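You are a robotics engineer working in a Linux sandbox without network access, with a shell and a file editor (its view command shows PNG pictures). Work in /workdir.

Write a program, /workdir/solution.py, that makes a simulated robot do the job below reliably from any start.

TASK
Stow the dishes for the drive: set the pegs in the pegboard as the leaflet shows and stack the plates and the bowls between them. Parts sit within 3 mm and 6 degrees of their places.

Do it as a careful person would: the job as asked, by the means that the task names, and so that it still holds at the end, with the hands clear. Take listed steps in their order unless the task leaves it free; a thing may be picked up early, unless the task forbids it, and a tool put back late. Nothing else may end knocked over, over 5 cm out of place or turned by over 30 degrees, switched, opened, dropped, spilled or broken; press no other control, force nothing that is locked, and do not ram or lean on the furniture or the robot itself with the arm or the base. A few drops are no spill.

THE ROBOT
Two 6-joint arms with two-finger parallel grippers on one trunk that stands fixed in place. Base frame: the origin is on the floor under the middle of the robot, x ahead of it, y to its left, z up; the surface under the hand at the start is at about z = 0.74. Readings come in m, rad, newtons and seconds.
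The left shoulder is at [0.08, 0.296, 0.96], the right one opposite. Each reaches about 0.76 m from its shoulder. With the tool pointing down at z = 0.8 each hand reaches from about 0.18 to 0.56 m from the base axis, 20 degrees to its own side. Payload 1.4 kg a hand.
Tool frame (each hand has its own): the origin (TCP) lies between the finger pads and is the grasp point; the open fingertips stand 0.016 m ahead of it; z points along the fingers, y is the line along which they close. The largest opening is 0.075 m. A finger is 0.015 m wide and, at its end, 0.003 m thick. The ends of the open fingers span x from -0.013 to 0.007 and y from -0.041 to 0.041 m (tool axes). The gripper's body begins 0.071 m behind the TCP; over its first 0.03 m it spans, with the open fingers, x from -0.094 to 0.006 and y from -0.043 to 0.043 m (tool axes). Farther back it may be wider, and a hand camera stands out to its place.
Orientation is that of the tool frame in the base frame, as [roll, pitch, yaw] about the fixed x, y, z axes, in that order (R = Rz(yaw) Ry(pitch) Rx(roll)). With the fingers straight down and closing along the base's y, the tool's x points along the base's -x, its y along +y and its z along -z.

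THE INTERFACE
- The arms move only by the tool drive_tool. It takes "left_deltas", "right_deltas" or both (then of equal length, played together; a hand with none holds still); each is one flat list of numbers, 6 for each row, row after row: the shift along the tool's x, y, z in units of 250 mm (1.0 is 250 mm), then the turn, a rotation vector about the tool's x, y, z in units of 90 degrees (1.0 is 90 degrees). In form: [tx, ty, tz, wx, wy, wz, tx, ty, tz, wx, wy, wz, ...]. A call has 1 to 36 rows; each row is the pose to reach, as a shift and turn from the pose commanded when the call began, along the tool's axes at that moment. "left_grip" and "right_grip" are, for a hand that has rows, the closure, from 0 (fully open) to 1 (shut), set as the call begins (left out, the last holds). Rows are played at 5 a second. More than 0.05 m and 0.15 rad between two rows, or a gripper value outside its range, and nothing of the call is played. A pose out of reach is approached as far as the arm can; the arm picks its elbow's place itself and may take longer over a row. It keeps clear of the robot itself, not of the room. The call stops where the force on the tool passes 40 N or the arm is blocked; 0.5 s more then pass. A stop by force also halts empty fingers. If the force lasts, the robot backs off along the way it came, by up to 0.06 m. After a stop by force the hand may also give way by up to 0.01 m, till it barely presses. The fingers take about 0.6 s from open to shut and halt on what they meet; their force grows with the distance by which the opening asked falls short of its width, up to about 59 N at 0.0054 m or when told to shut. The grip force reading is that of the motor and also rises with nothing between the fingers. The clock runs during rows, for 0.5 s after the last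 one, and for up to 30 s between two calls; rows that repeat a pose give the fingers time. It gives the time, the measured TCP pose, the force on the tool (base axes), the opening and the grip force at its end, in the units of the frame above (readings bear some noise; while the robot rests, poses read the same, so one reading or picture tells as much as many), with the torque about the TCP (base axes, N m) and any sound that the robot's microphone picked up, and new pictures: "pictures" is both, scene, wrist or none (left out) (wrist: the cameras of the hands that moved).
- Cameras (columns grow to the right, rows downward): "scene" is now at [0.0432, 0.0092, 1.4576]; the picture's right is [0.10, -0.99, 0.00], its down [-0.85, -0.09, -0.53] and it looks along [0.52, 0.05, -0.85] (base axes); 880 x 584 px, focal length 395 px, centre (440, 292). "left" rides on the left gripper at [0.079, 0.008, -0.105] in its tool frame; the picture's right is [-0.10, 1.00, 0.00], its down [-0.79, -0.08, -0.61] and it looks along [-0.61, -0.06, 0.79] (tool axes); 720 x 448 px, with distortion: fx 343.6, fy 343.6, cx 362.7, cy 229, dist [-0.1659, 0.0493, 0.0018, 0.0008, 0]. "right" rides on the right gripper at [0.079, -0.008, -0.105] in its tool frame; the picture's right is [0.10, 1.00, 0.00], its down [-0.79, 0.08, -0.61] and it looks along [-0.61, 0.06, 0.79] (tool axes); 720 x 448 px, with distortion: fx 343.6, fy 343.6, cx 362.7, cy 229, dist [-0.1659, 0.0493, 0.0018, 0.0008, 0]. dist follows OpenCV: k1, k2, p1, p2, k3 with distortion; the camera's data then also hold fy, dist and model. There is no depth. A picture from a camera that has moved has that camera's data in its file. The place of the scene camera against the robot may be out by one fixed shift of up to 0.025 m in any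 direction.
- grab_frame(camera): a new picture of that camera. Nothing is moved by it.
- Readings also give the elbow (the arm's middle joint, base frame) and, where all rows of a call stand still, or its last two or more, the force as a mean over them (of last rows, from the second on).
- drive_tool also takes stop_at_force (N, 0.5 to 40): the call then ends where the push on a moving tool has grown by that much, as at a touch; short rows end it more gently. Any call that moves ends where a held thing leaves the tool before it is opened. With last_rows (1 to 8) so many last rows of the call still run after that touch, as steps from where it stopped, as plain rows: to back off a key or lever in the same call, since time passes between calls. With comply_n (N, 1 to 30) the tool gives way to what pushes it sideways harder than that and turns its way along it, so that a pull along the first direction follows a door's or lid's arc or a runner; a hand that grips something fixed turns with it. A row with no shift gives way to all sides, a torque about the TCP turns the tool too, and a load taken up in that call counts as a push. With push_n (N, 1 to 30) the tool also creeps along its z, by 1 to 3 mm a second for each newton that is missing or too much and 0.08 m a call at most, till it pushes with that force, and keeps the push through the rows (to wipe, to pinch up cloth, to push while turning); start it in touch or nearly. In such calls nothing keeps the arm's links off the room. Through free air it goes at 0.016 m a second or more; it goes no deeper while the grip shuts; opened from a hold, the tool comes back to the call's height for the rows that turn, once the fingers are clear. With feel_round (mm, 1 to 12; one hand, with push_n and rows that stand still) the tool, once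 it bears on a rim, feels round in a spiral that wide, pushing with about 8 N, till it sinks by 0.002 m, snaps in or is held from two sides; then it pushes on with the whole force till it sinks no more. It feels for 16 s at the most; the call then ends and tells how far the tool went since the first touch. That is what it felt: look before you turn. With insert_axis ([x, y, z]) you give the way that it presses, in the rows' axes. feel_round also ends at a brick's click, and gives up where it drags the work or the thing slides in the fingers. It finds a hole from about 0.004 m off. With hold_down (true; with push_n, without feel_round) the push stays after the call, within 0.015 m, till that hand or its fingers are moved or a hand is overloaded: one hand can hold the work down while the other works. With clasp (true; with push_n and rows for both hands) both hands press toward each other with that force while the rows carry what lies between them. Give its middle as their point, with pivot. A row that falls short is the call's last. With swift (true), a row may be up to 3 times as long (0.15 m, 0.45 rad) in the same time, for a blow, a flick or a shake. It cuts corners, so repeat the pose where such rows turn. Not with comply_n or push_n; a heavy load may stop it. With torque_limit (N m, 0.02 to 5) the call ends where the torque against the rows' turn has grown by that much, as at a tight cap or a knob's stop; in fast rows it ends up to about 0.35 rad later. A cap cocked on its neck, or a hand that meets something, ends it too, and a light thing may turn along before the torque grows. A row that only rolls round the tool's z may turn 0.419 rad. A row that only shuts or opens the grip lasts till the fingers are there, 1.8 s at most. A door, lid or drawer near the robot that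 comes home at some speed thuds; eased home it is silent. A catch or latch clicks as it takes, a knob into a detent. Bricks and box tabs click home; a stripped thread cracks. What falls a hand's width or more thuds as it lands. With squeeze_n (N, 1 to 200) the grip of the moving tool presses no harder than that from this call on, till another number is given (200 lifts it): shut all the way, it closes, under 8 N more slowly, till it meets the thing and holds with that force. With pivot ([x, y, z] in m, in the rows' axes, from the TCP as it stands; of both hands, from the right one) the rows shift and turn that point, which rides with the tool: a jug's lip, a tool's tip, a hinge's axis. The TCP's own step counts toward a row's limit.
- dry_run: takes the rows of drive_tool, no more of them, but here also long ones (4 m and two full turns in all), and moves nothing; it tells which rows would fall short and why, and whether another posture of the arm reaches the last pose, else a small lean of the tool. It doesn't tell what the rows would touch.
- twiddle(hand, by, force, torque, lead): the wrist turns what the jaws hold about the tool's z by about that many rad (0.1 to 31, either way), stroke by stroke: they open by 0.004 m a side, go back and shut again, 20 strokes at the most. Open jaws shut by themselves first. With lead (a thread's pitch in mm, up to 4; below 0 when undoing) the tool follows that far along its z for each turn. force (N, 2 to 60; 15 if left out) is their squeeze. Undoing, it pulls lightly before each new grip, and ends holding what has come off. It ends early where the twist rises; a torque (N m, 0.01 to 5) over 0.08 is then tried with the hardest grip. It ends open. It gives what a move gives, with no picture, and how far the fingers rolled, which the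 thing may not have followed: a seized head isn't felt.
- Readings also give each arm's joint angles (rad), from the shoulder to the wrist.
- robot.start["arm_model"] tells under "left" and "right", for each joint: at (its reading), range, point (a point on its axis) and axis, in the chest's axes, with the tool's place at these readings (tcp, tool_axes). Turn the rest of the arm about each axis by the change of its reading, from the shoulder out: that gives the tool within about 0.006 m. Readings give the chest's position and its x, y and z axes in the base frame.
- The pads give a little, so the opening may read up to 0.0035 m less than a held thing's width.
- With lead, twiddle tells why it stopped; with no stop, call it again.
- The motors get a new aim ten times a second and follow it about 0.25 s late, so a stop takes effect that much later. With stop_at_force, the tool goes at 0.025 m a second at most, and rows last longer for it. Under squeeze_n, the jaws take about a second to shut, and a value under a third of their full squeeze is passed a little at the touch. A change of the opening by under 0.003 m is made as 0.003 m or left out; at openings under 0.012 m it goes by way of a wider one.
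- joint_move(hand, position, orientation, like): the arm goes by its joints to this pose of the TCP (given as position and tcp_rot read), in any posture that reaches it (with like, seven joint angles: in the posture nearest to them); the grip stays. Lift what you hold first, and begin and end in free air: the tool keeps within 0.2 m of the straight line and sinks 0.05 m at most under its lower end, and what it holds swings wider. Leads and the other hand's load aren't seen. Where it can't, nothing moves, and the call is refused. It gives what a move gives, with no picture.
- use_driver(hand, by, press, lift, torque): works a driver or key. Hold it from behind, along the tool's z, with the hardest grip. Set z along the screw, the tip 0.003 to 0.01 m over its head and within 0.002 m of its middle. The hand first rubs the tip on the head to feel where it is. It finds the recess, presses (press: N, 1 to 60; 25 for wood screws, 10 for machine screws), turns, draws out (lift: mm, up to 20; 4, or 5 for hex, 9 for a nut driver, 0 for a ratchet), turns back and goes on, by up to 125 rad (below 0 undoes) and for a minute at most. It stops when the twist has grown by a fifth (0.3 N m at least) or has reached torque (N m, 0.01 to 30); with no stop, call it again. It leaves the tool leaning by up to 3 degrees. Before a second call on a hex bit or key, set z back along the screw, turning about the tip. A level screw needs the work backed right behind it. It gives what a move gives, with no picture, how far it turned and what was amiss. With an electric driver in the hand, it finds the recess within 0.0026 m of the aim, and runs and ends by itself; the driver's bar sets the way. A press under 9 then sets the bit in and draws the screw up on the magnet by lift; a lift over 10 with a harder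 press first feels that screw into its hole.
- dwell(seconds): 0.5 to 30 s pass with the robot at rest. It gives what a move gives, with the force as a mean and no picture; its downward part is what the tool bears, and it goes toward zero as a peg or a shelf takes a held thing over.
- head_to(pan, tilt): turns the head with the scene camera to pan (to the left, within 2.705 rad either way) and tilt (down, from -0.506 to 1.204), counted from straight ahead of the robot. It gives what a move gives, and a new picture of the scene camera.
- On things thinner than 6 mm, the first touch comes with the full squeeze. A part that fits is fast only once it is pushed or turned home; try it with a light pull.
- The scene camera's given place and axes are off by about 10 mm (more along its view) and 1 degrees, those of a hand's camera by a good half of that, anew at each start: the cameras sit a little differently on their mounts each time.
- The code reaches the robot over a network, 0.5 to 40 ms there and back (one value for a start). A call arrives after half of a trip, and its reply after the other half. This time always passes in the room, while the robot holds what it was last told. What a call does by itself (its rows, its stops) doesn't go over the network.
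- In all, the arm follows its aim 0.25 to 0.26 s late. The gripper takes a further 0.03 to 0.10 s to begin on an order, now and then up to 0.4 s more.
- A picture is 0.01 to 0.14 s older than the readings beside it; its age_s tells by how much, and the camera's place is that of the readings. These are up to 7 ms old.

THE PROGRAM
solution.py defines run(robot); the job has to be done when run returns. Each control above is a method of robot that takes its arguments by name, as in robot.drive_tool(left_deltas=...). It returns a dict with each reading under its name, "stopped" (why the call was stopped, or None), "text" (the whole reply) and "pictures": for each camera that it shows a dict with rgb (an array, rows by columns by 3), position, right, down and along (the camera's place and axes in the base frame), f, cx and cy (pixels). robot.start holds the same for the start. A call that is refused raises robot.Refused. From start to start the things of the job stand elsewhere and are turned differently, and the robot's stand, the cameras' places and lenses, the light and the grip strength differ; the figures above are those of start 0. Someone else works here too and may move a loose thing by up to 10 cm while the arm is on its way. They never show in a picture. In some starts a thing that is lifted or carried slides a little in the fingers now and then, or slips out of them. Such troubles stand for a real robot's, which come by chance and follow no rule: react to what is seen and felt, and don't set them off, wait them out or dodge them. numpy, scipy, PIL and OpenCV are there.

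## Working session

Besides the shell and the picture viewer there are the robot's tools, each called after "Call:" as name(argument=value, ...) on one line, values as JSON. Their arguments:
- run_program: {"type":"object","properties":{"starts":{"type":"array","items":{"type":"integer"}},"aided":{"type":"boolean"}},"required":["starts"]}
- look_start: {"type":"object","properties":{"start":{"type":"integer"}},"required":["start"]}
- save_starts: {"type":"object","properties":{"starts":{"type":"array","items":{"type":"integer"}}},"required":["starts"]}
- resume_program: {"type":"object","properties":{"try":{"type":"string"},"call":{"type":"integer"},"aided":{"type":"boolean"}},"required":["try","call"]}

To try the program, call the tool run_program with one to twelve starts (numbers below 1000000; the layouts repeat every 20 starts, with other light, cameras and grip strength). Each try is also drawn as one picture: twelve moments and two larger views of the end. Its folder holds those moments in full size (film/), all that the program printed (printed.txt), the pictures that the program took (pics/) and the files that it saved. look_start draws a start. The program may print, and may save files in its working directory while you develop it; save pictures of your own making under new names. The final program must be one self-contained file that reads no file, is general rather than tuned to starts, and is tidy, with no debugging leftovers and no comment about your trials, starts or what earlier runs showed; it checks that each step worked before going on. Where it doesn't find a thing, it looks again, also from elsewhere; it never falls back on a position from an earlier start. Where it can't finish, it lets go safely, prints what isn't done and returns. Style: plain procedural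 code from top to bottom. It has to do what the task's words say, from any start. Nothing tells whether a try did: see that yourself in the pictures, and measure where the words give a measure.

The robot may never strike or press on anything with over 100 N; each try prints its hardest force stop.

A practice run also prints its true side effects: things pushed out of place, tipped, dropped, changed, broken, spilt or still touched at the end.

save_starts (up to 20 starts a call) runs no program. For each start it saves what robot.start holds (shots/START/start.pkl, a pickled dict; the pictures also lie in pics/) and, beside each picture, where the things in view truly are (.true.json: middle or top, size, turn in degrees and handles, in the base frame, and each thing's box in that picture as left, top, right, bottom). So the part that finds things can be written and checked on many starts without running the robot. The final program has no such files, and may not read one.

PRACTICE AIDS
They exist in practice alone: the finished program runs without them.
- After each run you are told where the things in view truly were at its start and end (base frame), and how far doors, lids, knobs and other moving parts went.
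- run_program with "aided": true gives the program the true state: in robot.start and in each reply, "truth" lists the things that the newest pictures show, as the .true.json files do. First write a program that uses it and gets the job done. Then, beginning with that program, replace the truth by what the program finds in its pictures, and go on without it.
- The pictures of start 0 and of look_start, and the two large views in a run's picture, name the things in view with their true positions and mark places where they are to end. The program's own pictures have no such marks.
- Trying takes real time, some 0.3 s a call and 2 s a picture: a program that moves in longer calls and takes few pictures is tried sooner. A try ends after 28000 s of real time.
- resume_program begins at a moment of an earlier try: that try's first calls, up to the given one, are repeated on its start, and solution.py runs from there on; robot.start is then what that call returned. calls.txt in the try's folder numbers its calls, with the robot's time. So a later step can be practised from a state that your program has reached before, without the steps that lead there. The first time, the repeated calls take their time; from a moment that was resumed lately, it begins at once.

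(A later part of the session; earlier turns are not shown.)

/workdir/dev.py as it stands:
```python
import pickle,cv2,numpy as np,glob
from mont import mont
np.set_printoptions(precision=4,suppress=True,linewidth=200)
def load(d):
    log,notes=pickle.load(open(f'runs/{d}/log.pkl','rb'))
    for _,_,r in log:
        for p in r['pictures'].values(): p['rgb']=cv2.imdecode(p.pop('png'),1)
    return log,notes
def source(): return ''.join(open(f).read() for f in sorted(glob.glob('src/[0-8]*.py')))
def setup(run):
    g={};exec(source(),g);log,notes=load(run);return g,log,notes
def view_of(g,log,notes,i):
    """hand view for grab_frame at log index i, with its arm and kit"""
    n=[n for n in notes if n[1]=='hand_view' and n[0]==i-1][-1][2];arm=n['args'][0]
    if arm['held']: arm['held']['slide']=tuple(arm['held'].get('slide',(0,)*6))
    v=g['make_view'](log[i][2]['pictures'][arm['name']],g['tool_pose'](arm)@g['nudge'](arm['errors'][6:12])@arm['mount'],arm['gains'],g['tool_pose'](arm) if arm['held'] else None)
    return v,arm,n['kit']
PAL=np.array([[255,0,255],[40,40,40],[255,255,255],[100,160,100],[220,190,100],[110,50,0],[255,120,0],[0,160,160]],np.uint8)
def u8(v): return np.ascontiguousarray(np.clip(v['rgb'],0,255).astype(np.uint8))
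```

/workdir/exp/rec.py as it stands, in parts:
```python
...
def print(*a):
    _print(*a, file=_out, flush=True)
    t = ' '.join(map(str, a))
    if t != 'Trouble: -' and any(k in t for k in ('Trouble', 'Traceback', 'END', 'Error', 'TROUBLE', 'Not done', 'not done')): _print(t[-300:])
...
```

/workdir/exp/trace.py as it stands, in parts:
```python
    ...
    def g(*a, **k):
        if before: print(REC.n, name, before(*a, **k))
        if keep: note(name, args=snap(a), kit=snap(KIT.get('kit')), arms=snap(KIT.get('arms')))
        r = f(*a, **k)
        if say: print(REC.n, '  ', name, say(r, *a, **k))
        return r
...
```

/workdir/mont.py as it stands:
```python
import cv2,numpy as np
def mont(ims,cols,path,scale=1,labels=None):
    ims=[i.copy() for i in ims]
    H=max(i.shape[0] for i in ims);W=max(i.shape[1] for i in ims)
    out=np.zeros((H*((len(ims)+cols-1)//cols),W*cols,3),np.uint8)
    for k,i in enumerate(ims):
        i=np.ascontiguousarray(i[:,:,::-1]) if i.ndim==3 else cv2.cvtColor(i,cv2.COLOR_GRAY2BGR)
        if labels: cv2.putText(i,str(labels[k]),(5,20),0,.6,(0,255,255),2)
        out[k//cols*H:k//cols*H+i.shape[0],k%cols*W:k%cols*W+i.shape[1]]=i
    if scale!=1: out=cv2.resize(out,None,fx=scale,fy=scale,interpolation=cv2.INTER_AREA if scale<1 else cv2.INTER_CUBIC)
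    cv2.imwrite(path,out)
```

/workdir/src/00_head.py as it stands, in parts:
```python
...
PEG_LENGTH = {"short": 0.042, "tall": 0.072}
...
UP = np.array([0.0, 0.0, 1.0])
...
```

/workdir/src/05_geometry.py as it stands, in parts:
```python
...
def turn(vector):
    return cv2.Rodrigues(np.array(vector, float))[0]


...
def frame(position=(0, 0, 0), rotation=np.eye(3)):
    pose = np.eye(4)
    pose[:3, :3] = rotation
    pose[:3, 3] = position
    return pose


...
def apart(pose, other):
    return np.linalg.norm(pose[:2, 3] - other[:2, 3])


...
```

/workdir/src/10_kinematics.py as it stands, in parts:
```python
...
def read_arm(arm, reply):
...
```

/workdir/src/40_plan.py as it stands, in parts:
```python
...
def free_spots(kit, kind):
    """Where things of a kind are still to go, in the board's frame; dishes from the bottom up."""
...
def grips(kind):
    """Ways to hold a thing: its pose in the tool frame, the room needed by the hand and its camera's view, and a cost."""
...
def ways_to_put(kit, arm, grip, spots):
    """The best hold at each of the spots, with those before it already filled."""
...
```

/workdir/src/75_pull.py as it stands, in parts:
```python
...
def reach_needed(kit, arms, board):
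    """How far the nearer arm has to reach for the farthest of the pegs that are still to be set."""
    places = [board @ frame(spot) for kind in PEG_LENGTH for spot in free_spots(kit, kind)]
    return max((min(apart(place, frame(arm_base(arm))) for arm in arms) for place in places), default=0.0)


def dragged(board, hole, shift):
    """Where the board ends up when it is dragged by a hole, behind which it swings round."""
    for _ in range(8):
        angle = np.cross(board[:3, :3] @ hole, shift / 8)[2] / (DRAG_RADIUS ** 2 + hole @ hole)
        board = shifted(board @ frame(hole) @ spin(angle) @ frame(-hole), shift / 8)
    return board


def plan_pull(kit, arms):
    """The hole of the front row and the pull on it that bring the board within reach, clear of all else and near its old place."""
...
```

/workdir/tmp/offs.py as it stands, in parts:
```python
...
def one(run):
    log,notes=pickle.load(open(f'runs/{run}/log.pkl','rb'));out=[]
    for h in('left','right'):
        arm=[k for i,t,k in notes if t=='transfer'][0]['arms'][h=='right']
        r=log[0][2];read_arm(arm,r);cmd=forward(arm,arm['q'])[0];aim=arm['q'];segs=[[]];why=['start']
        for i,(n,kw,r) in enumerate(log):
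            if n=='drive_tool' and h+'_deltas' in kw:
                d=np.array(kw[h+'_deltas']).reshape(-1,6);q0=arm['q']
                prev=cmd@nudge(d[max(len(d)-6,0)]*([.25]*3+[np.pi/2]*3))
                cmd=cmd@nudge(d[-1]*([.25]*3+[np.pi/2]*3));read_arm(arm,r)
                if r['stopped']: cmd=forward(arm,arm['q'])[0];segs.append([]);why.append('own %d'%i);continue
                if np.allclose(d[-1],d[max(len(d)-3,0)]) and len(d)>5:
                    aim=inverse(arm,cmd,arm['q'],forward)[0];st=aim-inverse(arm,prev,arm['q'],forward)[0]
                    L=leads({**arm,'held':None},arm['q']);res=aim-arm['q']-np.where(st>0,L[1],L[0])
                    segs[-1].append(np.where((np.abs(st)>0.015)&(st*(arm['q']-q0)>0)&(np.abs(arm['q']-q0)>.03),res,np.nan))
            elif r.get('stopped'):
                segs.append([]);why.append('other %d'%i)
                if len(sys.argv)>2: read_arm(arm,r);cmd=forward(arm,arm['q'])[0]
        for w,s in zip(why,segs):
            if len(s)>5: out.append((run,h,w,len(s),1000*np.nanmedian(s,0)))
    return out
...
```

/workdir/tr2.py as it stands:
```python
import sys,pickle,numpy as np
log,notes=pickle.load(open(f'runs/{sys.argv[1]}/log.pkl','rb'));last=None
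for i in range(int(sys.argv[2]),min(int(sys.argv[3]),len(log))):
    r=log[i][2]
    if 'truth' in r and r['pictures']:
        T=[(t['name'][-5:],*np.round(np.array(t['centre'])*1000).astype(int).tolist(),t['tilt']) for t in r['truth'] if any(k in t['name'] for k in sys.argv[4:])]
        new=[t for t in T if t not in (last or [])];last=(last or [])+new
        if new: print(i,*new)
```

Call:
run_program(starts=[190,210,230,250,112,107,110,121,122,123,124,139], aided=true)

```text
start 190: the program ran to its end; ended at 781 s after 584 calls; force stops 0; side effects: none; picture: runs/032_start190/film.png
truly, at the start (base frame, m): dish pegboard middle [0.676, 0.056, 0.747], turned -84.0 degrees; short peg middle [0.495, 0.224, 0.771], turned -99.0 degrees; short peg middle [0.483, 0.145, 0.771], turned -99.0 degrees; short peg middle [0.477, 0.105, 0.771], turned -99.0 degrees; short peg middle [0.458, -0.013, 0.771], turned -99.0 degrees; tall peg middle [0.489, 0.185, 0.786], turned -99.0 degrees; tall peg middle [0.471, 0.066, 0.786], turned -99.0 degrees; tall peg middle [0.464, 0.026, 0.786], turned -99.0 degrees; tall peg middle [0.452, -0.053, 0.786], turned -99.0 degrees; camping plate middle [0.521, 0.377, 0.755], turned -80.0 degrees; camping plate middle [0.727, 0.383, 0.755], turned -95.0 degrees; camping bowl middle [0.471, -0.194, 0.764], turned -81.0 degrees; camping bowl middle [0.649, -0.322, 0.764], turned -93.0 degrees; camping bowl middle [0.692, -0.193, 0.764], turned -86.0 degrees; door side cookie middle [0.54, -0.515, 0.801], turned -90.0 degrees; window side cookie middle [0.615, -0.515, 0.801], turned 90.0 degrees
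truly, at the end (base frame, m): dish pegboard middle [0.626, 0.058, 0.747], turned -98.0 degrees; short peg middle [0.706, 0.187, 0.769], turned -93.0 degrees; short peg middle [0.689, 0.068, 0.769], turned -131.0 degrees; short peg middle [0.57, 0.086, 0.769], turned -72.0 degrees; short peg middle [0.588, 0.205, 0.769], turned -100.0 degrees; tall peg middle [0.677, -0.011, 0.784], turned -117.0 degrees; tall peg middle [0.552, -0.033, 0.784], turned -117.0 degrees; tall peg middle [0.626, -0.084, 0.784], turned -117.0 degrees; tall peg middle [0.604, 0.041, 0.784], turned -81.0 degrees; camping plate middle [0.638, 0.137, 0.769], turned -127.0 degrees; camping plate middle [0.639, 0.136, 0.778], turned -151.0 degrees; camping bowl middle [0.615, -0.022, 0.778], turned -81.0 degrees; camping bowl middle [0.614, -0.021, 0.788], turned -84.0 degrees; camping bowl middle [0.615, -0.021, 0.798], turned -83.0 degrees; door side cookie middle [0.54, -0.515, 0.801], turned -90.0 degrees
Trouble: the right arm was held up (stopped in row 5 (right hand): the held thing left the tool; the commanded pose is now the measured one)
END t=781 real=1296

start 210: the program ran to its end; ended at 755 s after 545 calls; force stops 0; side effects: none; picture: runs/032_start210/film.png
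truly, at the start (base frame, m): dish pegboard middle [0.676, 0.056, 0.747], turned -84.0 degrees; short peg middle [0.495, 0.224, 0.771], turned -99.0 degrees; short peg middle [0.483, 0.145, 0.771], turned -99.0 degrees; short peg middle [0.477, 0.105, 0.771], turned -99.0 degrees; short peg middle [0.458, -0.013, 0.771], turned -99.0 degrees; tall peg middle [0.489, 0.184, 0.786], turned -99.0 degrees; tall peg middle [0.471, 0.066, 0.786], turned -99.0 degrees; tall peg middle [0.464, 0.026, 0.786], turned -99.0 degrees; tall peg middle [0.452, -0.053, 0.786], turned -99.0 degrees; camping plate middle [0.521, 0.377, 0.755], turned -80.0 degrees; camping plate middle [0.727, 0.382, 0.755], turned -95.0 degrees; camping bowl middle [0.471, -0.194, 0.764], turned -81.0 degrees; camping bowl middle [0.648, -0.323, 0.764], turned -93.0 degrees; camping bowl middle [0.692, -0.193, 0.764], turned -86.0 degrees; door side cookie middle [0.54, -0.515, 0.801], turned -90.0 degrees; window side cookie middle [0.615, -0.515, 0.801], turned 90.0 degrees
truly, at the end (base frame, m): dish pegboard middle [0.628, 0.058, 0.747], turned -98.0 degrees; short peg middle [0.707, 0.188, 0.769], turned -91.0 degrees; short peg middle [0.69, 0.069, 0.769], turned -132.0 degrees; short peg middle [0.571, 0.086, 0.769], turned -73.0 degrees; short peg middle [0.588, 0.204, 0.769], turned -99.0 degrees; tall peg middle [0.679, -0.01, 0.784], turned -116.0 degrees; tall peg middle [0.554, -0.033, 0.784], turned -117.0 degrees; tall peg middle [0.628, -0.084, 0.784], turned -117.0 degrees; tall peg middle [0.605, 0.041, 0.784], turned -81.0 degrees; camping plate middle [0.64, 0.137, 0.769], turned -124.0 degrees; camping plate middle [0.639, 0.137, 0.778], turned -150.0 degrees; camping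 bowl middle [0.617, -0.022, 0.778], turned -80.0 degrees; camping bowl middle [0.618, -0.022, 0.788], turned -60.0 degrees; camping bowl middle [0.618, -0.022, 0.798], turned -63.0 degrees; door side cookie middle [0.54, -0.515, 0.801], turned -90.0 degrees
Trouble: the right arm was held up (stopped in row 9 (right hand): the held thing left the tool; the commanded pose is now the measured one)
END t=755 real=1263

start 230: the program ran to its end; ended at 731 s after 545 calls; force stops 0; side effects: none; picture: runs/032_start230/film.png
truly, at the start (base frame, m): dish pegboard middle [0.676, 0.056, 0.747], turned -84.0 degrees; short peg middle [0.495, 0.224, 0.771], turned -99.0 degrees; short peg middle [0.483, 0.145, 0.771], turned -99.0 degrees; short peg middle [0.477, 0.105, 0.771], turned -99.0 degrees; short peg middle [0.458, -0.013, 0.771], turned -99.0 degrees; tall peg middle [0.489, 0.185, 0.786], turned -99.0 degrees; tall peg middle [0.471, 0.066, 0.786], turned -99.0 degrees; tall peg middle [0.464, 0.026, 0.786], turned -99.0 degrees; tall peg middle [0.452, -0.053, 0.786], turned -99.0 degrees; camping plate middle [0.521, 0.377, 0.755], turned -80.0 degrees; camping plate middle [0.727, 0.383, 0.755], turned -95.0 degrees; camping bowl middle [0.471, -0.194, 0.764], turned -81.0 degrees; camping bowl middle [0.649, -0.322, 0.764], turned -93.0 degrees; camping bowl middle [0.692, -0.193, 0.764], turned -86.0 degrees; peg holder middle [0.474, 0.086, 0.748], turned -99.0 degrees
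truly, at the end (base frame, m): dish pegboard middle [0.629, 0.057, 0.747], turned -97.0 degrees; short peg middle [0.691, 0.069, 0.769], turned -98.0 degrees; short peg middle [0.707, 0.188, 0.769], turned -120.0 degrees; short peg middle [0.572, 0.085, 0.769], turned -71.0 degrees; short peg middle [0.588, 0.204, 0.769], turned -98.0 degrees; tall peg middle [0.681, -0.01, 0.784], turned -115.0 degrees; tall peg middle [0.557, -0.034, 0.784], turned -116.0 degrees; tall peg middle [0.631, -0.084, 0.784], turned -116.0 degrees; tall peg middle [0.607, 0.04, 0.784], turned -80.0 degrees; camping plate middle [0.64, 0.137, 0.769], turned -121.0 degrees; camping plate middle [0.64, 0.137, 0.778], turned -150.0 degrees; camping bowl middle [0.618, -0.023, 0.778], turned -86.0 degrees; camping bowl middle [0.619, -0.022, 0.788], turned -58.0 degrees; camping bowl middle [0.619, -0.022, 0.798], turned -80.0 degrees; door side cookie middle [0.54, -0.515, 0.801], turned -90.0 degrees
END t=731 real=1208

start 250: the program ran to its end; ended at 695 s after 517 calls; force stops 0; side effects: none; picture: runs/032_start250/film.png
truly, at the start (base frame, m): dish pegboard middle [0.676, 0.056, 0.747], turned -84.0 degrees; short peg middle [0.495, 0.224, 0.771], turned -99.0 degrees; short peg middle [0.483, 0.145, 0.771], turned -99.0 degrees; short peg middle [0.477, 0.105, 0.771], turned -99.0 degrees; short peg middle [0.458, -0.013, 0.771], turned -99.0 degrees; tall peg middle [0.489, 0.184, 0.786], turned -99.0 degrees; tall peg middle [0.471, 0.066, 0.786], turned -99.0 degrees; tall peg middle [0.464, 0.026, 0.786], turned -99.0 degrees; tall peg middle [0.452, -0.053, 0.786], turned -99.0 degrees; camping plate middle [0.521, 0.377, 0.755], turned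 -80.0 degrees; camping plate middle [0.727, 0.382, 0.755], turned -95.0 degrees; camping bowl middle [0.471, -0.194, 0.764], turned -81.0 degrees; camping bowl middle [0.648, -0.323, 0.764], turned -93.0 degrees; camping bowl middle [0.692, -0.193, 0.764], turned -86.0 degrees; peg holder middle [0.474, 0.086, 0.748], turned -99.0 degrees
truly, at the end (base frame, m): dish pegboard middle [0.627, 0.057, 0.747], turned -98.0 degrees; short peg middle [0.707, 0.187, 0.769], turned -98.0 degrees; short peg middle [0.689, 0.068, 0.769], turned -126.0 degrees; short peg middle [0.57, 0.085, 0.769], turned -70.0 degrees; short peg middle [0.588, 0.204, 0.769], turned -97.0 degrees; tall peg middle [0.677, -0.011, 0.784], turned -124.0 degrees; tall peg middle [0.604, 0.041, 0.784], turned -97.0 degrees; tall peg middle [0.627, -0.084, 0.784], turned -115.0 degrees; tall peg middle [0.553, -0.033, 0.784], turned -106.0 degrees; camping plate middle [0.639, 0.136, 0.769], turned -133.0 degrees; camping plate middle [0.639, 0.136, 0.778], turned -158.0 degrees; camping bowl middle [0.615, -0.021, 0.778], turned -77.0 degrees; camping bowl middle [0.615, -0.022, 0.788], turned -58.0 degrees; camping bowl middle [0.615, -0.021, 0.798], turned -79.0 degrees; door side cookie middle [0.54, -0.515, 0.801], turned -90.0 degrees
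END t=695 real=1159

start 112: the program ran to its end; ended at 650 s after 483 calls; force stops 0; side effects: none; picture: runs/032_start112/film.png
truly, at the start (base frame, m): dish pegboard middle [0.588, -0.045, 0.747], turned -85.0 degrees; short peg middle [0.345, 0.087, 0.771], turned -90.0 degrees; short peg middle [0.344, 0.007, 0.771], turned -90.0 degrees; short peg middle [0.344, -0.033, 0.771], turned -90.0 degrees; short peg middle [0.343, -0.153, 0.771], turned -90.0 degrees; tall peg middle [0.345, 0.047, 0.786], turned -90.0 degrees; tall peg middle [0.344, -0.073, 0.786], turned -90.0 degrees; tall peg middle [0.343, -0.113, 0.786], turned -90.0 degrees; tall peg middle [0.343, -0.193, 0.786], turned -90.0 degrees; camping plate middle [0.407, 0.259, 0.755], turned -71.0 degrees; camping plate middle [0.623, 0.262, 0.755], turned 1.0 degrees; camping bowl middle [0.404, -0.285, 0.764], turned -92.0 degrees; camping bowl middle [0.385, -0.43, 0.764], turned -66.0 degrees; camping bowl middle [0.598, -0.306, 0.764], turned -71.0 degrees; peg holder middle [0.344, -0.053, 0.748], turned -90.0 degrees
truly, at the end (base frame, m): dish pegboard middle [0.588, -0.045, 0.747], turned -85.0 degrees; short peg middle [0.635, 0.101, 0.769], turned -76.0 degrees; short peg middle [0.646, -0.019, 0.769], turned -121.0 degrees; short peg middle [0.516, 0.089, 0.769], turned -68.0 degrees; short peg middle [0.526, -0.03, 0.769], turned -112.0 degrees; tall peg middle [0.653, -0.099, 0.784], turned -121.0 degrees; tall peg middle [0.538, -0.15, 0.784], turned -121.0 degrees; tall peg middle [0.57, -0.067, 0.784], turned -112.0 degrees; tall peg middle [0.621, -0.182, 0.784], turned -121.0 degrees; camping plate middle [0.582, 0.035, 0.769],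 turned -94.0 degrees; camping plate middle [0.581, 0.035, 0.778], turned -31.0 degrees; camping bowl middle [0.596, -0.124, 0.778], turned -70.0 degrees; camping bowl middle [0.597, -0.125, 0.798], turned -22.0 degrees; camping bowl middle [0.596, -0.124, 0.788], turned -58.0 degrees; door side cookie middle [0.44, -0.615, 0.801], turned -90.0 degrees; window side cookie middle [0.515, -0.615, 0.801], turned 90.0 degrees
END t=649 real=1077

start 107: the program ran to its end; ended at 705 s after 575 calls; force stops 0; side effects: none; picture: runs/032_start107/film.png
truly, at the start (base frame, m): dish pegboard middle [0.521, 0.137, 0.747], turned -91.0 degrees; short peg middle [0.35, 0.256, 0.771], turned -86.0 degrees; short peg middle [0.355, 0.176, 0.771], turned -86.0 degrees; short peg middle [0.358, 0.136, 0.771], turned -86.0 degrees; short peg middle [0.367, 0.017, 0.771], turned -86.0 degrees; tall peg middle [0.353, 0.216, 0.786], turned -86.0 degrees; tall peg middle [0.361, 0.097, 0.786], turned -86.0 degrees; tall peg middle [0.364, 0.057, 0.786], turned -86.0 degrees; tall peg middle [0.37, -0.023, 0.786], turned -86.0 degrees; camping plate middle [0.379, 0.413, 0.755], turned -87.0 degrees; camping plate middle [0.63, 0.4, 0.755], turned -87.0 degrees; camping bowl middle [0.331, -0.157, 0.764], turned -90.0 degrees; camping bowl middle [0.505, -0.283, 0.764], turned -95.0 degrees; camping bowl middle [0.495, -0.133, 0.764], turned -90.0 degrees; door side cookie middle [0.39, -0.465, 0.801], turned -90.0 degrees; window side cookie middle [0.465, -0.465, 0.801], turned 90.0 degrees
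truly, at the end (base frame, m): dish pegboard middle [0.521, 0.137, 0.747], turned -91.0 degrees; short peg middle [0.464, 0.278, 0.769], turned -134.0 degrees; short peg middle [0.461, 0.159, 0.769], turned -62.0 degrees; short peg middle [0.581, 0.156, 0.769], turned -62.0 degrees; short peg middle [0.584, 0.276, 0.769], turned -89.0 degrees; tall peg middle [0.459, 0.038, 0.784], turned -107.0 degrees; tall peg middle [0.537, -0.003, 0.784], turned -89.0 degrees; tall peg middle [0.5, 0.117, 0.784], turned -53.0 degrees; tall peg middle [0.579, 0.076, 0.784], turned -70.0 degrees; camping plate middle [0.522, 0.216, 0.769], turned -144.0 degrees; camping plate middle [0.523, 0.216, 0.778], turned -131.0 degrees; camping bowl middle [0.518, 0.056, 0.778], turned -84.0 degrees; camping bowl middle [0.519, 0.057, 0.798], turned -56.0 degrees; camping bowl middle [0.519, 0.057, 0.788], turned -112.0 degrees; door side cookie middle [0.39, -0.465, 0.801], turned -90.0 degrees; window side cookie middle [0.465, -0.465, 0.801], turned 90.0 degrees
END t=705 real=1313

start 110: the program ran to its end; ended at 695 s after 521 calls; force stops 0; side effects: none; picture: runs/032_start110/film.png
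truly, at the start (base frame, m): dish pegboard middle [0.676, 0.056, 0.747], turned -84.0 degrees; short peg middle [0.495, 0.224, 0.771], turned -99.0 degrees; short peg middle [0.483, 0.145, 0.771], turned -99.0 degrees; short peg middle [0.477, 0.105, 0.771], turned -99.0 degrees; short peg middle [0.458, -0.013, 0.771], turned -99.0 degrees; tall peg middle [0.489, 0.184, 0.786], turned -99.0 degrees; tall peg middle [0.471, 0.066, 0.786], turned -99.0 degrees; tall peg middle [0.464, 0.026, 0.786], turned -99.0 degrees; tall peg middle [0.452, -0.053, 0.786], turned -99.0 degrees; camping plate middle [0.521, 0.377, 0.755], turned -80.0 degrees; camping plate middle [0.727, 0.382, 0.755], turned -95.0 degrees; camping bowl middle [0.471, -0.194, 0.764], turned -81.0 degrees; camping bowl middle [0.648, -0.323, 0.764], turned -93.0 degrees; camping bowl middle [0.692, -0.193, 0.764], turned -86.0 degrees; door side cookie middle [0.54, -0.515, 0.801], turned -90.0 degrees; peg holder middle [0.474, 0.086, 0.748], turned -99.0 degrees
truly, at the end (base frame, m): dish pegboard middle [0.629, 0.064, 0.747], turned -98.0 degrees; short peg middle [0.708, 0.194, 0.769], turned -92.0 degrees; short peg middle [0.691, 0.075, 0.769], turned -132.0 degrees; short peg middle [0.572, 0.092, 0.769], turned -63.0 degrees; short peg middle [0.589, 0.211, 0.769], turned -100.0 degrees; tall peg middle [0.68, -0.004, 0.784], turned -118.0 degrees; tall peg middle [0.555, -0.027, 0.784], turned -119.0 degrees; tall peg middle [0.629, -0.078, 0.784], turned -118.0 degrees; tall peg middle [0.606, 0.046, 0.784], turned -82.0 degrees; camping plate middle [0.641, 0.143, 0.769], turned -126.0 degrees; camping plate middle [0.64, 0.143, 0.778], turned -151.0 degrees; camping bowl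 middle [0.617, -0.015, 0.778], turned -80.0 degrees; camping bowl middle [0.617, -0.016, 0.788], turned -60.0 degrees; camping bowl middle [0.617, -0.016, 0.798], turned -86.0 degrees; door side cookie middle [0.54, -0.515, 0.801], turned -90.0 degrees
END t=695 real=1128

start 121: the program ran to its end; ended at 616 s after 480 calls; force stops 0; side effects: none; picture: runs/032_start121/film.png
truly, at the start (base frame, m): dish pegboard middle [0.552, -0.03, 0.747], turned -91.0 degrees; short peg middle [0.386, 0.086, 0.771], turned -98.0 degrees; short peg middle [0.375, 0.007, 0.771], turned -98.0 degrees; short peg middle [0.37, -0.033, 0.771], turned -98.0 degrees; short peg middle [0.354, -0.152, 0.771], turned -98.0 degrees; tall peg middle [0.381, 0.046, 0.786], turned -98.0 degrees; tall peg middle [0.365, -0.073, 0.786], turned -98.0 degrees; tall peg middle [0.36, -0.112, 0.786], turned -98.0 degrees; tall peg middle [0.349, -0.192, 0.786], turned -98.0 degrees; camping plate middle [0.404, 0.231, 0.755], turned -89.0 degrees; camping plate middle [0.596, 0.268, 0.755], turned -78.0 degrees; camping bowl middle [0.376, -0.312, 0.764], turned -87.0 degrees; camping bowl middle [0.578, -0.414, 0.764], turned -80.0 degrees; camping bowl middle [0.519, -0.28, 0.764], turned -93.0 degrees; peg holder middle [0.367, -0.053, 0.748], turned -98.0 degrees
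truly, at the end (base frame, m): dish pegboard middle [0.552, -0.03, 0.747], turned -91.0 degrees; short peg middle [0.613, -0.011, 0.769], turned -89.0 degrees; short peg middle [0.494, 0.111, 0.769], turned -71.0 degrees; short peg middle [0.614, 0.11, 0.769], turned -62.0 degrees; short peg middle [0.492, -0.009, 0.769], turned -71.0 degrees; tall peg middle [0.532, -0.05, 0.784], turned -116.0 degrees; tall peg middle [0.571, -0.17, 0.784], turned -116.0 degrees; tall peg middle [0.611, -0.091, 0.784], turned -116.0 degrees; tall peg middle [0.491, -0.129, 0.784], turned -98.0 degrees; camping plate middle [0.554, 0.05, 0.769], turned -99.0 degrees; camping plate middle [0.554, 0.05, 0.778], turned -106.0 degrees; camping bowl middle [0.552, -0.11, 0.798], turned -60.0 degrees; camping bowl middle [0.552, -0.112, 0.788], turned -43.0 degrees; camping bowl middle [0.551, -0.111, 0.778], turned -76.0 degrees; door side cookie middle [0.44, -0.615, 0.801], turned -90.0 degrees
END t=616 real=1014

start 122: the program ran to its end; ended at 591 s after 445 calls; force stops 0; side effects: none; picture: runs/032_start122/film.png
truly, at the start (base frame, m): dish pegboard middle [0.501, 0.124, 0.747], turned -93.0 degrees; short peg middle [0.359, 0.263, 0.771], turned -91.0 degrees; short peg middle [0.358, 0.183, 0.771], turned -91.0 degrees; short peg middle [0.357, 0.143, 0.771], turned -91.0 degrees; short peg middle [0.354, 0.023, 0.771], turned -91.0 degrees; tall peg middle [0.358, 0.223, 0.786], turned -91.0 degrees; tall peg middle [0.356, 0.103, 0.786], turned -91.0 degrees; tall peg middle [0.355, 0.063, 0.786], turned -91.0 degrees; tall peg middle [0.353, -0.017, 0.786], turned -91.0 degrees; camping plate middle [0.347, 0.437, 0.755], turned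 -82.0 degrees; camping plate middle [0.547, 0.438, 0.755], turned 20.0 degrees; camping bowl middle [0.342, -0.127, 0.764], turned -89.0 degrees; camping bowl middle [0.418, -0.272, 0.764], turned -80.0 degrees; camping bowl middle [0.487, -0.114, 0.764], turned -90.0 degrees; peg holder middle [0.356, 0.123, 0.748], turned -91.0 degrees
truly, at the end (base frame, m): dish pegboard middle [0.501, 0.124, 0.747], turned -93.0 degrees; short peg middle [0.45, 0.268, 0.769], turned -140.0 degrees; short peg middle [0.443, 0.148, 0.769], turned -68.0 degrees; short peg middle [0.569, 0.261, 0.769], turned -41.0 degrees; short peg middle [0.562, 0.141, 0.769], turned -59.0 degrees; tall peg middle [0.435, 0.028, 0.784], turned -113.0 degrees; tall peg middle [0.513, -0.016, 0.784], turned -86.0 degrees; tall peg middle [0.48, 0.106, 0.784], turned -60.0 degrees; tall peg middle [0.557, 0.061, 0.784], turned -68.0 degrees; camping plate middle [0.507, 0.204, 0.778], turned -157.0 degrees; camping plate middle [0.507, 0.205, 0.769], turned -30.0 degrees; camping bowl middle [0.494, 0.046, 0.778], turned -82.0 degrees; camping bowl middle [0.496, 0.045, 0.798], turned -49.0 degrees; camping bowl middle [0.495, 0.044, 0.788], turned -37.0 degrees; door side cookie middle [0.39, -0.465, 0.801], turned -90.0 degrees; window side cookie middle [0.465, -0.465, 0.801], turned 90.0 degrees
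END t=591 real=1010

start 123: the program ran to its end; ended at 566 s after 417 calls; force stops 0; side effects: none; picture: runs/032_start123/film.png
truly, at the start (base frame, m): dish pegboard middle [0.547, -0.046, 0.747], turned -88.0 degrees; short peg middle [0.386, 0.088, 0.771], turned -95.0 degrees; short peg middle [0.379, 0.008, 0.771], turned -95.0 degrees; short peg middle [0.376, -0.032, 0.771], turned -95.0 degrees; short peg middle [0.367, -0.151, 0.771], turned -95.0 degrees; tall peg middle [0.383, 0.048, 0.786], turned -95.0 degrees; tall peg middle [0.373, -0.072, 0.786], turned -95.0 degrees; tall peg middle [0.37, -0.112, 0.786], turned -95.0 degrees; tall peg middle [0.364, -0.191, 0.786], turned -95.0 degrees; camping plate middle [0.399, 0.246, 0.755], turned -92.0 degrees; camping plate middle [0.677, 0.231, 0.755], turned 72.0 degrees; camping bowl middle [0.379, -0.308, 0.764], turned -96.0 degrees; camping bowl middle [0.517, -0.42, 0.764], turned -75.0 degrees; camping bowl middle [0.576, -0.286, 0.764], turned -86.0 degrees; peg holder middle [0.375, -0.052, 0.748], turned -95.0 degrees
truly, at the end (base frame, m): dish pegboard middle [0.548, -0.046, 0.747], turned -88.0 degrees; short peg middle [0.607, -0.024, 0.769], turned -93.0 degrees; short peg middle [0.483, 0.092, 0.769], turned -68.0 degrees; short peg middle [0.603, 0.096, 0.769], turned -67.0 degrees; short peg middle [0.487, -0.028, 0.769], turned -39.0 degrees; tall peg middle [0.491, -0.148, 0.784], turned -120.0 degrees; tall peg middle [0.572, -0.185, 0.784], turned -120.0 degrees; tall peg middle [0.609, -0.104, 0.784], turned -102.0 degrees; tall peg middle [0.528, -0.067, 0.784], turned -84.0 degrees; camping plate middle [0.545, 0.034, 0.769],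 turned -102.0 degrees; camping plate middle [0.546, 0.033, 0.778], turned 58.0 degrees; camping bowl middle [0.551, -0.127, 0.788], turned -85.0 degrees; camping bowl middle [0.55, -0.127, 0.778], turned -38.0 degrees; camping bowl middle [0.551, -0.127, 0.798], turned -43.0 degrees; door side cookie middle [0.44, -0.615, 0.801], turned -90.0 degrees; window side cookie middle [0.515, -0.615, 0.801], turned 90.0 degrees
Trouble: the right arm was held up (stopped in row 5 (right hand): the held thing left the tool; the commanded pose is now the measured one)
END t=566 real=914

start 124: the program ran to its end; ended at 670 s after 506 calls; force stops 0; side effects: none; picture: runs/032_start124/film.png
truly, at the start (base frame, m): dish pegboard middle [0.578, 0.104, 0.747], turned -91.0 degrees; short peg middle [0.387, 0.233, 0.771], turned -92.0 degrees; short peg middle [0.384, 0.153, 0.771], turned -92.0 degrees; short peg middle [0.383, 0.113, 0.771], turned -92.0 degrees; short peg middle [0.378, -0.007, 0.771], turned -92.0 degrees; tall peg middle [0.385, 0.193, 0.786], turned -92.0 degrees; tall peg middle [0.381, 0.073, 0.786], turned -92.0 degrees; tall peg middle [0.38, 0.033, 0.786], turned -92.0 degrees; tall peg middle [0.377, -0.047, 0.786], turned -92.0 degrees; camping plate middle [0.423, 0.377, 0.755], turned -96.0 degrees; camping plate middle [0.615, 0.408, 0.755], turned -68.0 degrees; camping bowl middle [0.383, -0.145, 0.764], turned -103.0 degrees; camping bowl middle [0.518, -0.262, 0.764], turned 87.0 degrees; camping bowl middle [0.56, -0.136, 0.764], turned -93.0 degrees; peg holder middle [0.382, 0.093, 0.748], turned -92.0 degrees; door side cookie middle [0.44, -0.465, 0.801], turned -90.0 degrees
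truly, at the end (base frame, m): dish pegboard middle [0.578, 0.104, 0.747], turned -91.0 degrees; short peg middle [0.638, 0.122, 0.769], turned -96.0 degrees; short peg middle [0.521, 0.245, 0.769], turned -51.0 degrees; short peg middle [0.641, 0.242, 0.769], turned -76.0 degrees; short peg middle [0.518, 0.125, 0.769], turned -112.0 degrees; tall peg middle [0.557, 0.084, 0.784], turned -87.0 degrees; tall peg middle [0.636, 0.042, 0.784], turned -78.0 degrees; tall peg middle [0.594, -0.037, 0.784], turned -112.0 degrees; tall peg middle [0.515, 0.005, 0.784], turned -85.0 degrees; camping plate middle [0.579, 0.184, 0.769], turned -143.0 degrees; camping plate middle [0.58, 0.184, 0.778], turned -106.0 degrees; camping bowl middle [0.576, 0.024, 0.778], turned -115.0 degrees; camping bowl middle [0.576, 0.024, 0.798], turned 121.0 degrees; camping bowl middle [0.575, 0.024, 0.788], turned -67.0 degrees; door side cookie middle [0.44, -0.465, 0.801], turned -90.0 degrees; window side cookie middle [0.515, -0.465, 0.801], turned 90.0 degrees
END t=670 real=1164

start 139: the program ran to its end; ended at 619 s after 478 calls; force stops 0; side effects: none; picture: runs/032_start139/film.png
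truly, at the start (base frame, m): dish pegboard middle [0.621, 0.085, 0.747], turned -95.0 degrees; short peg middle [0.402, 0.233, 0.771], turned -80.0 degrees; short peg middle [0.416, 0.154, 0.771], turned -80.0 degrees; short peg middle [0.423, 0.115, 0.771], turned -80.0 degrees; short peg middle [0.444, -0.003, 0.771], turned -80.0 degrees; tall peg middle [0.409, 0.194, 0.786], turned -80.0 degrees; tall peg middle [0.43, 0.076, 0.786], turned -80.0 degrees; tall peg middle [0.437, 0.036, 0.786], turned -80.0 degrees; tall peg middle [0.451, -0.042, 0.786], turned -80.0 degrees; camping plate middle [0.457, 0.358, 0.755], turned -82.0 degrees; camping plate middle [0.643, 0.361, 0.755], turned -78.0 degrees; camping bowl middle [0.503, -0.189, 0.764], turned 165.0 degrees; camping bowl middle [0.557, -0.34, 0.764], turned -161.0 degrees; camping bowl middle [0.663, -0.192, 0.764], turned -65.0 degrees; peg holder middle [0.426, 0.095, 0.748], turned -80.0 degrees; door side cookie middle [0.49, -0.515, 0.801], turned -90.0 degrees
truly, at the end (base frame, m): dish pegboard middle [0.621, 0.085, 0.747], turned -95.0 degrees; short peg middle [0.683, 0.1, 0.769], turned -82.0 degrees; short peg middle [0.563, 0.11, 0.769], turned -112.0 degrees; short peg middle [0.694, 0.219, 0.769], turned -75.0 degrees; short peg middle [0.574, 0.23, 0.769], turned -94.0 degrees; tall peg middle [0.676, 0.02, 0.784], turned -86.0 degrees; tall peg middle [0.553, -0.009, 0.784], turned -77.0 degrees; tall peg middle [0.629, -0.057, 0.784], turned -103.0 degrees; tall peg middle [0.6, 0.067, 0.784], turned -50.0 degrees; camping plate middle [0.629, 0.165, 0.769], turned -126.0 degrees; camping plate middle [0.63, 0.165, 0.778], turned -112.0 degrees; camping bowl middle [0.615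, 0.006, 0.778], turned 161.0 degrees; camping bowl middle [0.614, 0.005, 0.798], turned -125.0 degrees; camping bowl middle [0.614, 0.005, 0.788], turned -61.0 degrees; door side cookie middle [0.49, -0.515, 0.801], turned -90.0 degrees; window side cookie middle [0.565, -0.515, 0.801], turned 90.0 degrees
END t=619 real=1044
```

```bash
cd /workdir && python3 ev.py 032; python3 - <<'E'
import re
s=open('tmp/offs.py').read()
s=s.replace("            elif r.get('stopped'):","            elif n=='joint_move' and kw['hand']==h:\n                ro,pi,ya=kw['orientation'];cmd=frame(kw['position'],turn(ya*UP)@turn([0,pi,0])@turn([ro,0,0]));read_arm(arm,r);segs.append([]);why.append('anchor %d'%i)\n            elif r.get('stopped'):")
open('tmp/offs.py','w').write(s)
E
PYTHONPATH=.:$PYTHONPATH python3 tmp/offs.py 032_ 2>/dev/null
```

```text
032_start107 pegs 8 max 0.8 z [769, 784] | 1.2@15 1.3@24 (0.1,-1.1) | 1.4@24 0.3@34 0.3@44 (-0.1,-0.5)
032_start110 pegs 8 max 0.7 z [769, 784] | 1.0@15 0.1@24 (0.5,0.2) | 0.8@24 0.7@34 0.7@44 (-0.5,-0.2)
032_start112 pegs 8 max 0.7 z [769, 784] | 1.3@15 0.3@24 (0.8,-0.1) | 0.6@24 0.6@34 1.6@44 (0.8,-0.1)
032_start121 pegs 8 max 0.7 z [769, 784] | 0.8@15 0.8@24 (0.8,-0.1) | 1.1@24 2.3@34 0.8@44 (0.4,-1.1)
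032_start122 pegs 8 max 0.6 z [769, 784] | 1.3@15 1.2@24 (1.1,0.1) | 2.7@24 1.5@34 0.4@44 (-1.4,0.2)
032_start123 pegs 8 max 0.4 z [769, 784] | 0.1@15 1.4@24 (0.6,-0.5) | 1.1@24 1.4@34 1.4@44 (0.5,-1.1)
032_start124 pegs 8 max 0.1 z [769, 784] | 0.7@15 0.7@24 (-0.0,0.5) | 0.7@24 0.7@34 0.7@44 (0.1,0.5)
032_start139 pegs 8 max 0.8 z [769, 784] | 0.5@15 1.4@24 (0.9,0.4) | 0.9@24 0.5@34 0.5@44 (-0.1,-0.0)
032_start190 pegs 8 max 0.5 z [769, 784] | 0.6@15 0.9@24 (0.2,0.0) | 0.4@24 1.0@34 0.8@44 (-0.1,0.4)
032_start210 pegs 8 max 0.7 z [769, 784] | 1.0@15 0.1@24 (0.5,0.2) | 0.6@24 1.5@34 1.5@44 (1.2,-0.3)
032_start230 pegs 8 max 0.4 z [769, 784] | 0.5@15 0.5@24 (0.3,0.5) | 1.3@24 0.2@34 0.2@44 (-0.1,-0.3)
032_start250 pegs 8 max 0.8 z [769, 784] | 0.6@15 0.6@24 (0.5,-0.2) | 1.1@24 0.2@34 1.1@44 (-0.3,0.7)
032_start107 left anchor 3 91 [-0.  0. -0.  1. -1. -2.]
032_start107 right anchor 6 21 [-3. -1. -3.  0.  0. -1.]
032_start110 left anchor 3 54 [-0. -2.  1. -0. -2. -2.]
032_start110 right anchor 6 65 [-3.  1.  1. -2. -0. -1.]
032_start112 left anchor 3 36 [-2.  1. -1.  2.  2. -0.]
032_start112 right anchor 6 67 [-1.  1.  1. -2.  0. -2.]
032_start121 left anchor 3 47 [ 1.  1. -0.  2.  2.  0.]
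032_start121 right anchor 6 54 [-3. -0.  1. -1. -0.  0.]
032_start122 left anchor 3 89 [ 1.  2. -1.  2.  0.  1.]
032_start122 right anchor 6 14 [-1. -4.  0. -3.  1. -3.]
032_start123 left anchor 3 38 [ 2. -1.  0.  0.  1. -3.]
032_start123 right anchor 6 54 [ 0.  0. -0. -0. -1. -2.]
032_start123 right anchor 378 8 [-2. -2.  2. -4.  1. -1.]
032_start124 left anchor 3 70 [-1.  1.  1. -3.  3.  1.]
032_start124 right anchor 6 34 [-2.  1. -3.  3.  2. -0.]
032_start139 left anchor 3 65 [-1. -2.  3. -1. -0. -3.]
032_start139 right anchor 6 35 [-2. -1. -3. -0. -0.  3.]
032_start190 left anchor 3 56 [-2.  0. -0.  0.  0. -1.]
032_start190 right anchor 6 50 [ 2. -1.  2.  2.  3.  2.]
032_start190 right anchor 481 24 [-3. -3. -0. -2.  1. -2.]
032_start210 left anchor 3 56 [ 0. -2.  1. -1. -0. -1.]
032_start210 right anchor 6 57 [-4.  1.  4. -3.  0. -2.]
032_start210 right anchor 501 7 [-6.  1. -1. -4.  4. -2.]
032_start230 left anchor 3 58 [-1. -0. -1.  3. -1. -1.]
032_start230 right anchor 6 69 [-1.  2. -0.  0. -1. -1.]
032_start250 left anchor 3 55 [ 3. -1.  4.  0.  0. -0.]
032_start250 right anchor 6 62 [-1.  1.  1. -2. -2. -1.]
```

```bash
cd /workdir && grep -n "transfer\|CHECK\|fault" runs/032_start122/trace.txt | tail -12 | cut -c1-120; python3 tr2.py 032_start122 320 446 bowl pegboard tall; for s in 190 210 230 250 110; do grep "plan_pull\| drag\|first_look" runs/032_start$s/trace.txt | cut -c1-130;  python3 tr2.py 032_start$s 0 600 pegboard | tr '\n' ' ' | sed "s/('board', //g; s/, 747, 0)//g"; echo; done
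```

```text
293:281 transfer ======== plate t=382 real=641
339:321    CHECK [1.1, 0.1, -0.1] [-0.3, -0.0] 0.94
340:321    check_place fault 0.32
341:321 transfer ======== bowl t=432 real=723
383:359    CHECK [-0.7, -0.3, -1.1] [-0.5, 0.3] 0.72
384:359    check_place fault 0.66
385:359 transfer ======== bowl t=480 real=806
426:400    CHECK [-1.4, -0.5, 0.0] [-0.1, -0.4] 0.84
427:400    check_place fault 0.51
428:400 transfer ======== bowl t=531 real=894
474:443    CHECK [-0.4, -0.2, 0.3] [-0.0, -0.3] 0.88
475:443    check_place fault 0.05
321 ('board', 501, 124, 747, 0) ('l peg', 435, 28, 784, 0) ('l peg', 513, -16, 784, 0) ('l peg', 480, 106, 784, 0) ('l peg', 557, 61, 784, 0) (' bowl', 342, -127, 764, 0) (' bowl', 418, -272, 764, 0) (' bowl', 487, -114, 764, 0)
332 (' bowl', 496, 47, 823, 1)
334 (' bowl', 493, 50, 818, 2)
338 (' bowl', 496, 45, 821, 3)
345 (' bowl', 496, 46, 805, 2)
350 (' bowl', 497, 46, 781, 0)
353 (' bowl', 496, 45, 782, 0)
359 (' bowl', 494, 46, 778, 0)
371 (' bowl', 494, 46, 823, 2)
373 (' bowl', 494, 43, 821, 1)
378 (' bowl', 498, 43, 823, 2)
385 (' bowl', 496, 45, 807, 1)
395 (' bowl', 496, 45, 796, 0)
396 (' bowl', 496, 45, 797, 0)
400 (' bowl', 495, 44, 788, 0)
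411 (' bowl', 495, 46, 827, 3)
413 (' bowl', 497, 43, 826, 1)
421 (' bowl', 498, 47, 815, 1)
430 (' bowl', 497, 46, 804, 0)
435 (' bowl', 498, 46, 804, 1)
438 (' bowl', 496, 45, 803, 0)
443 (' bowl', 496, 45, 798, 0)
6 first_look None
7    first_look ([668.8, 41.8, 754.0], 5.9, array([0.9846, 1.0044, 1.0854]))
30    plan_pull ([-60.0, -140.0, 0.0], [-85.0, 20.0, 0.0], [622.8, 43.2], -10.4)
52 drag [615.8, -104.4, 786.5]
62    drag [529.9, -84.4, 786.7]
0 676, 56 54 667, 56 56 656, 56 58 646, 56 60 635, 57 62 627, 57 105 626, 58 
6 first_look None
7    first_look ([668.6, 59.4, 754.0], 6.1, array([1.0981, 1.1052, 1.1187]))
30    plan_pull ([-60.0, -140.0, 0.0], [-85.0, 20.0, 0.0], [622.7, 60.9], -10.2)
50 drag [616.5, -86.6, 786.3]
60    drag [532.4, -67.6, 786.7]
0 676, 56 52 667, 55 54 656, 55 56 647, 55 58 636, 56 60 629, 57 104 628, 58 
6 first_look None
7    first_look ([665.9, 45.2, 754.0], 6.5, array([1.0835, 1.1473, 1.2111]))
30    plan_pull ([-60.0, -140.0, 0.0], [-85.0, 20.0, 0.0], [620.1, 47.0], -9.8)
51 drag [613.7, -102.1, 786.3]
61    drag [531.5, -83.1, 786.7]
0 676, 56 53 667, 55 55 656, 55 57 646, 56 59 635, 57 61 630, 57 77 629, 57 
6 first_look None
7    first_look ([662.1, 89.6, 754.0], 7.9, array([1.2006, 1.2215, 1.2793]))
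30    plan_pull ([-60.0, -140.0, 0.0], [-87.5, 20.0, 0.0], [615.4, 91.7], -8.9)
52 drag [613.7, -59.6, 785.9]
62    drag [525.7, -40.1, 786.2]
0 676, 56 54 668, 55 56 659, 54 58 649, 55 60 638, 56 62 627, 57 
6 first_look None
7    first_look ([673.7, 48.9, 754.0], 5.6, array([1.2141, 1.1788, 1.1956]))
30    plan_pull ([-60.0, -140.0, 0.0], [-87.5, 30.0, 0.0], [627.7, 58.3], -11.8)
51 drag [620.6, -97.2, 785.2]
61    drag [535.1, -68.3, 785.6]
0 676, 56 53 668, 56 55 658, 58 57 648, 60 59 639, 62 61 629, 64 
```

```bash
cd /workdir && cat > tmp/q2.py <<'E'
from dev import *
exec(source())
for run in ('032_start190','032_start110','032_start250'):
    log,notes=pickle.load(open(f'runs/{run}/log.pkl','rb'))
    k=[k for i,t,k in notes if t=='take'][0];kit,arms=k['kit'],k['arms']
    print(run,'reach',reach_needed(kit,arms,kit['board']))
    for SMALL_SHIFT in (0.047,0.044,0.042,0.04):
        UTMOST_REACH=0.7
        h,s=plan_pull(kit,arms);B=dragged(kit['board'],h,s);k2={**kit,'board':B}
        costs=[]
        for kind in PEG_LENGTH:
            for spot in free_spots(kit,kind):
                costs.append(min(ways_to_put(k2,a,g,[spot])[0][0]+g['cost'] for a in arms for g in grips(kind)[-3:]))
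        print(SMALL_SHIFT,h,s,round(apart(B,kit['board']),4),round(reach_needed(kit,arms,B),4),np.round(costs,1))
E
PYTHONPATH=.:$PYTHONPATH python3 tmp/q2.py
```

```text
032_start190 reach 0.7433676240172743
0.047 [-0.06 -0.14  0.  ] [-0.085  0.02   0.   ] 0.046 0.6803 [5.8 7.8 2.4 3.6 7.6 2.1 2.1 2.1]
0.044 [-0.06 -0.14  0.  ] [-0.08  0.02  0.  ] 0.043 0.6837 [5.9 8.3 2.4 3.7 8.7 2.1 2.2 2.1]
0.042 [-0.06 -0.14  0.  ] [-0.075  0.01   0.   ] 0.0418 0.6855 [5.8 9.1 2.5 5.  8.9 2.1 2.6 2.1]
0.04 [-0.06 -0.14  0.  ] [-0.075  0.02   0.   ] 0.04 0.6882 [6.  8.7 2.4 3.6 9.9 2.2 2.3 2.1]
032_start110 reach 0.7425057028191155
0.047 [-0.06 -0.14  0.  ] [-0.0875  0.03    0.    ] 0.0469 0.6798 [6.1 7.4 2.2 5.  7.8 2.1 2.1 2.1]
0.044 [-0.06 -0.14  0.  ] [-0.08  0.02  0.  ] 0.0431 0.6827 [5.9 8.3 2.4 4.1 8.4 2.1 2.2 2.1]
0.042 [-0.06 -0.14  0.  ] [-0.0775  0.02    0.    ] 0.0415 0.6849 [6.  8.6 2.4 4.1 9.  2.1 2.2 2.1]
0.04 [-0.06 -0.14  0.  ] [-0.07  0.01  0.  ] 0.0387 0.6878 [5.9 9.7 2.6 4.7 9.8 2.2 2.8 2.1]
032_start250 reach 0.7423775372821552
0.047 [-0.06 -0.14  0.  ] [-0.0875  0.02    0.    ] 0.0467 0.6801 [5.9 7.7 2.3 4.9 7.4 2.1 2.1 2.1]
0.044 [-0.06 -0.14  0.  ] [-0.0825  0.02    0.    ] 0.0437 0.6823 [6.1 8.2 2.3 4.8 8.3 2.1 2.2 2.1]
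0.042 [-0.06 -0.14  0.  ] [-0.075  0.01   0.   ] 0.0409 0.6863 [6.  9.3 2.3 4.8 9.  2.1 2.7 2.1]
0.04 [-0.06 -0.14  0.  ] [-0.0725  0.01    0.    ] 0.0393 0.6873 [6.  9.5 2.3 4.7 9.6 2.1 2.8 2.1]
```

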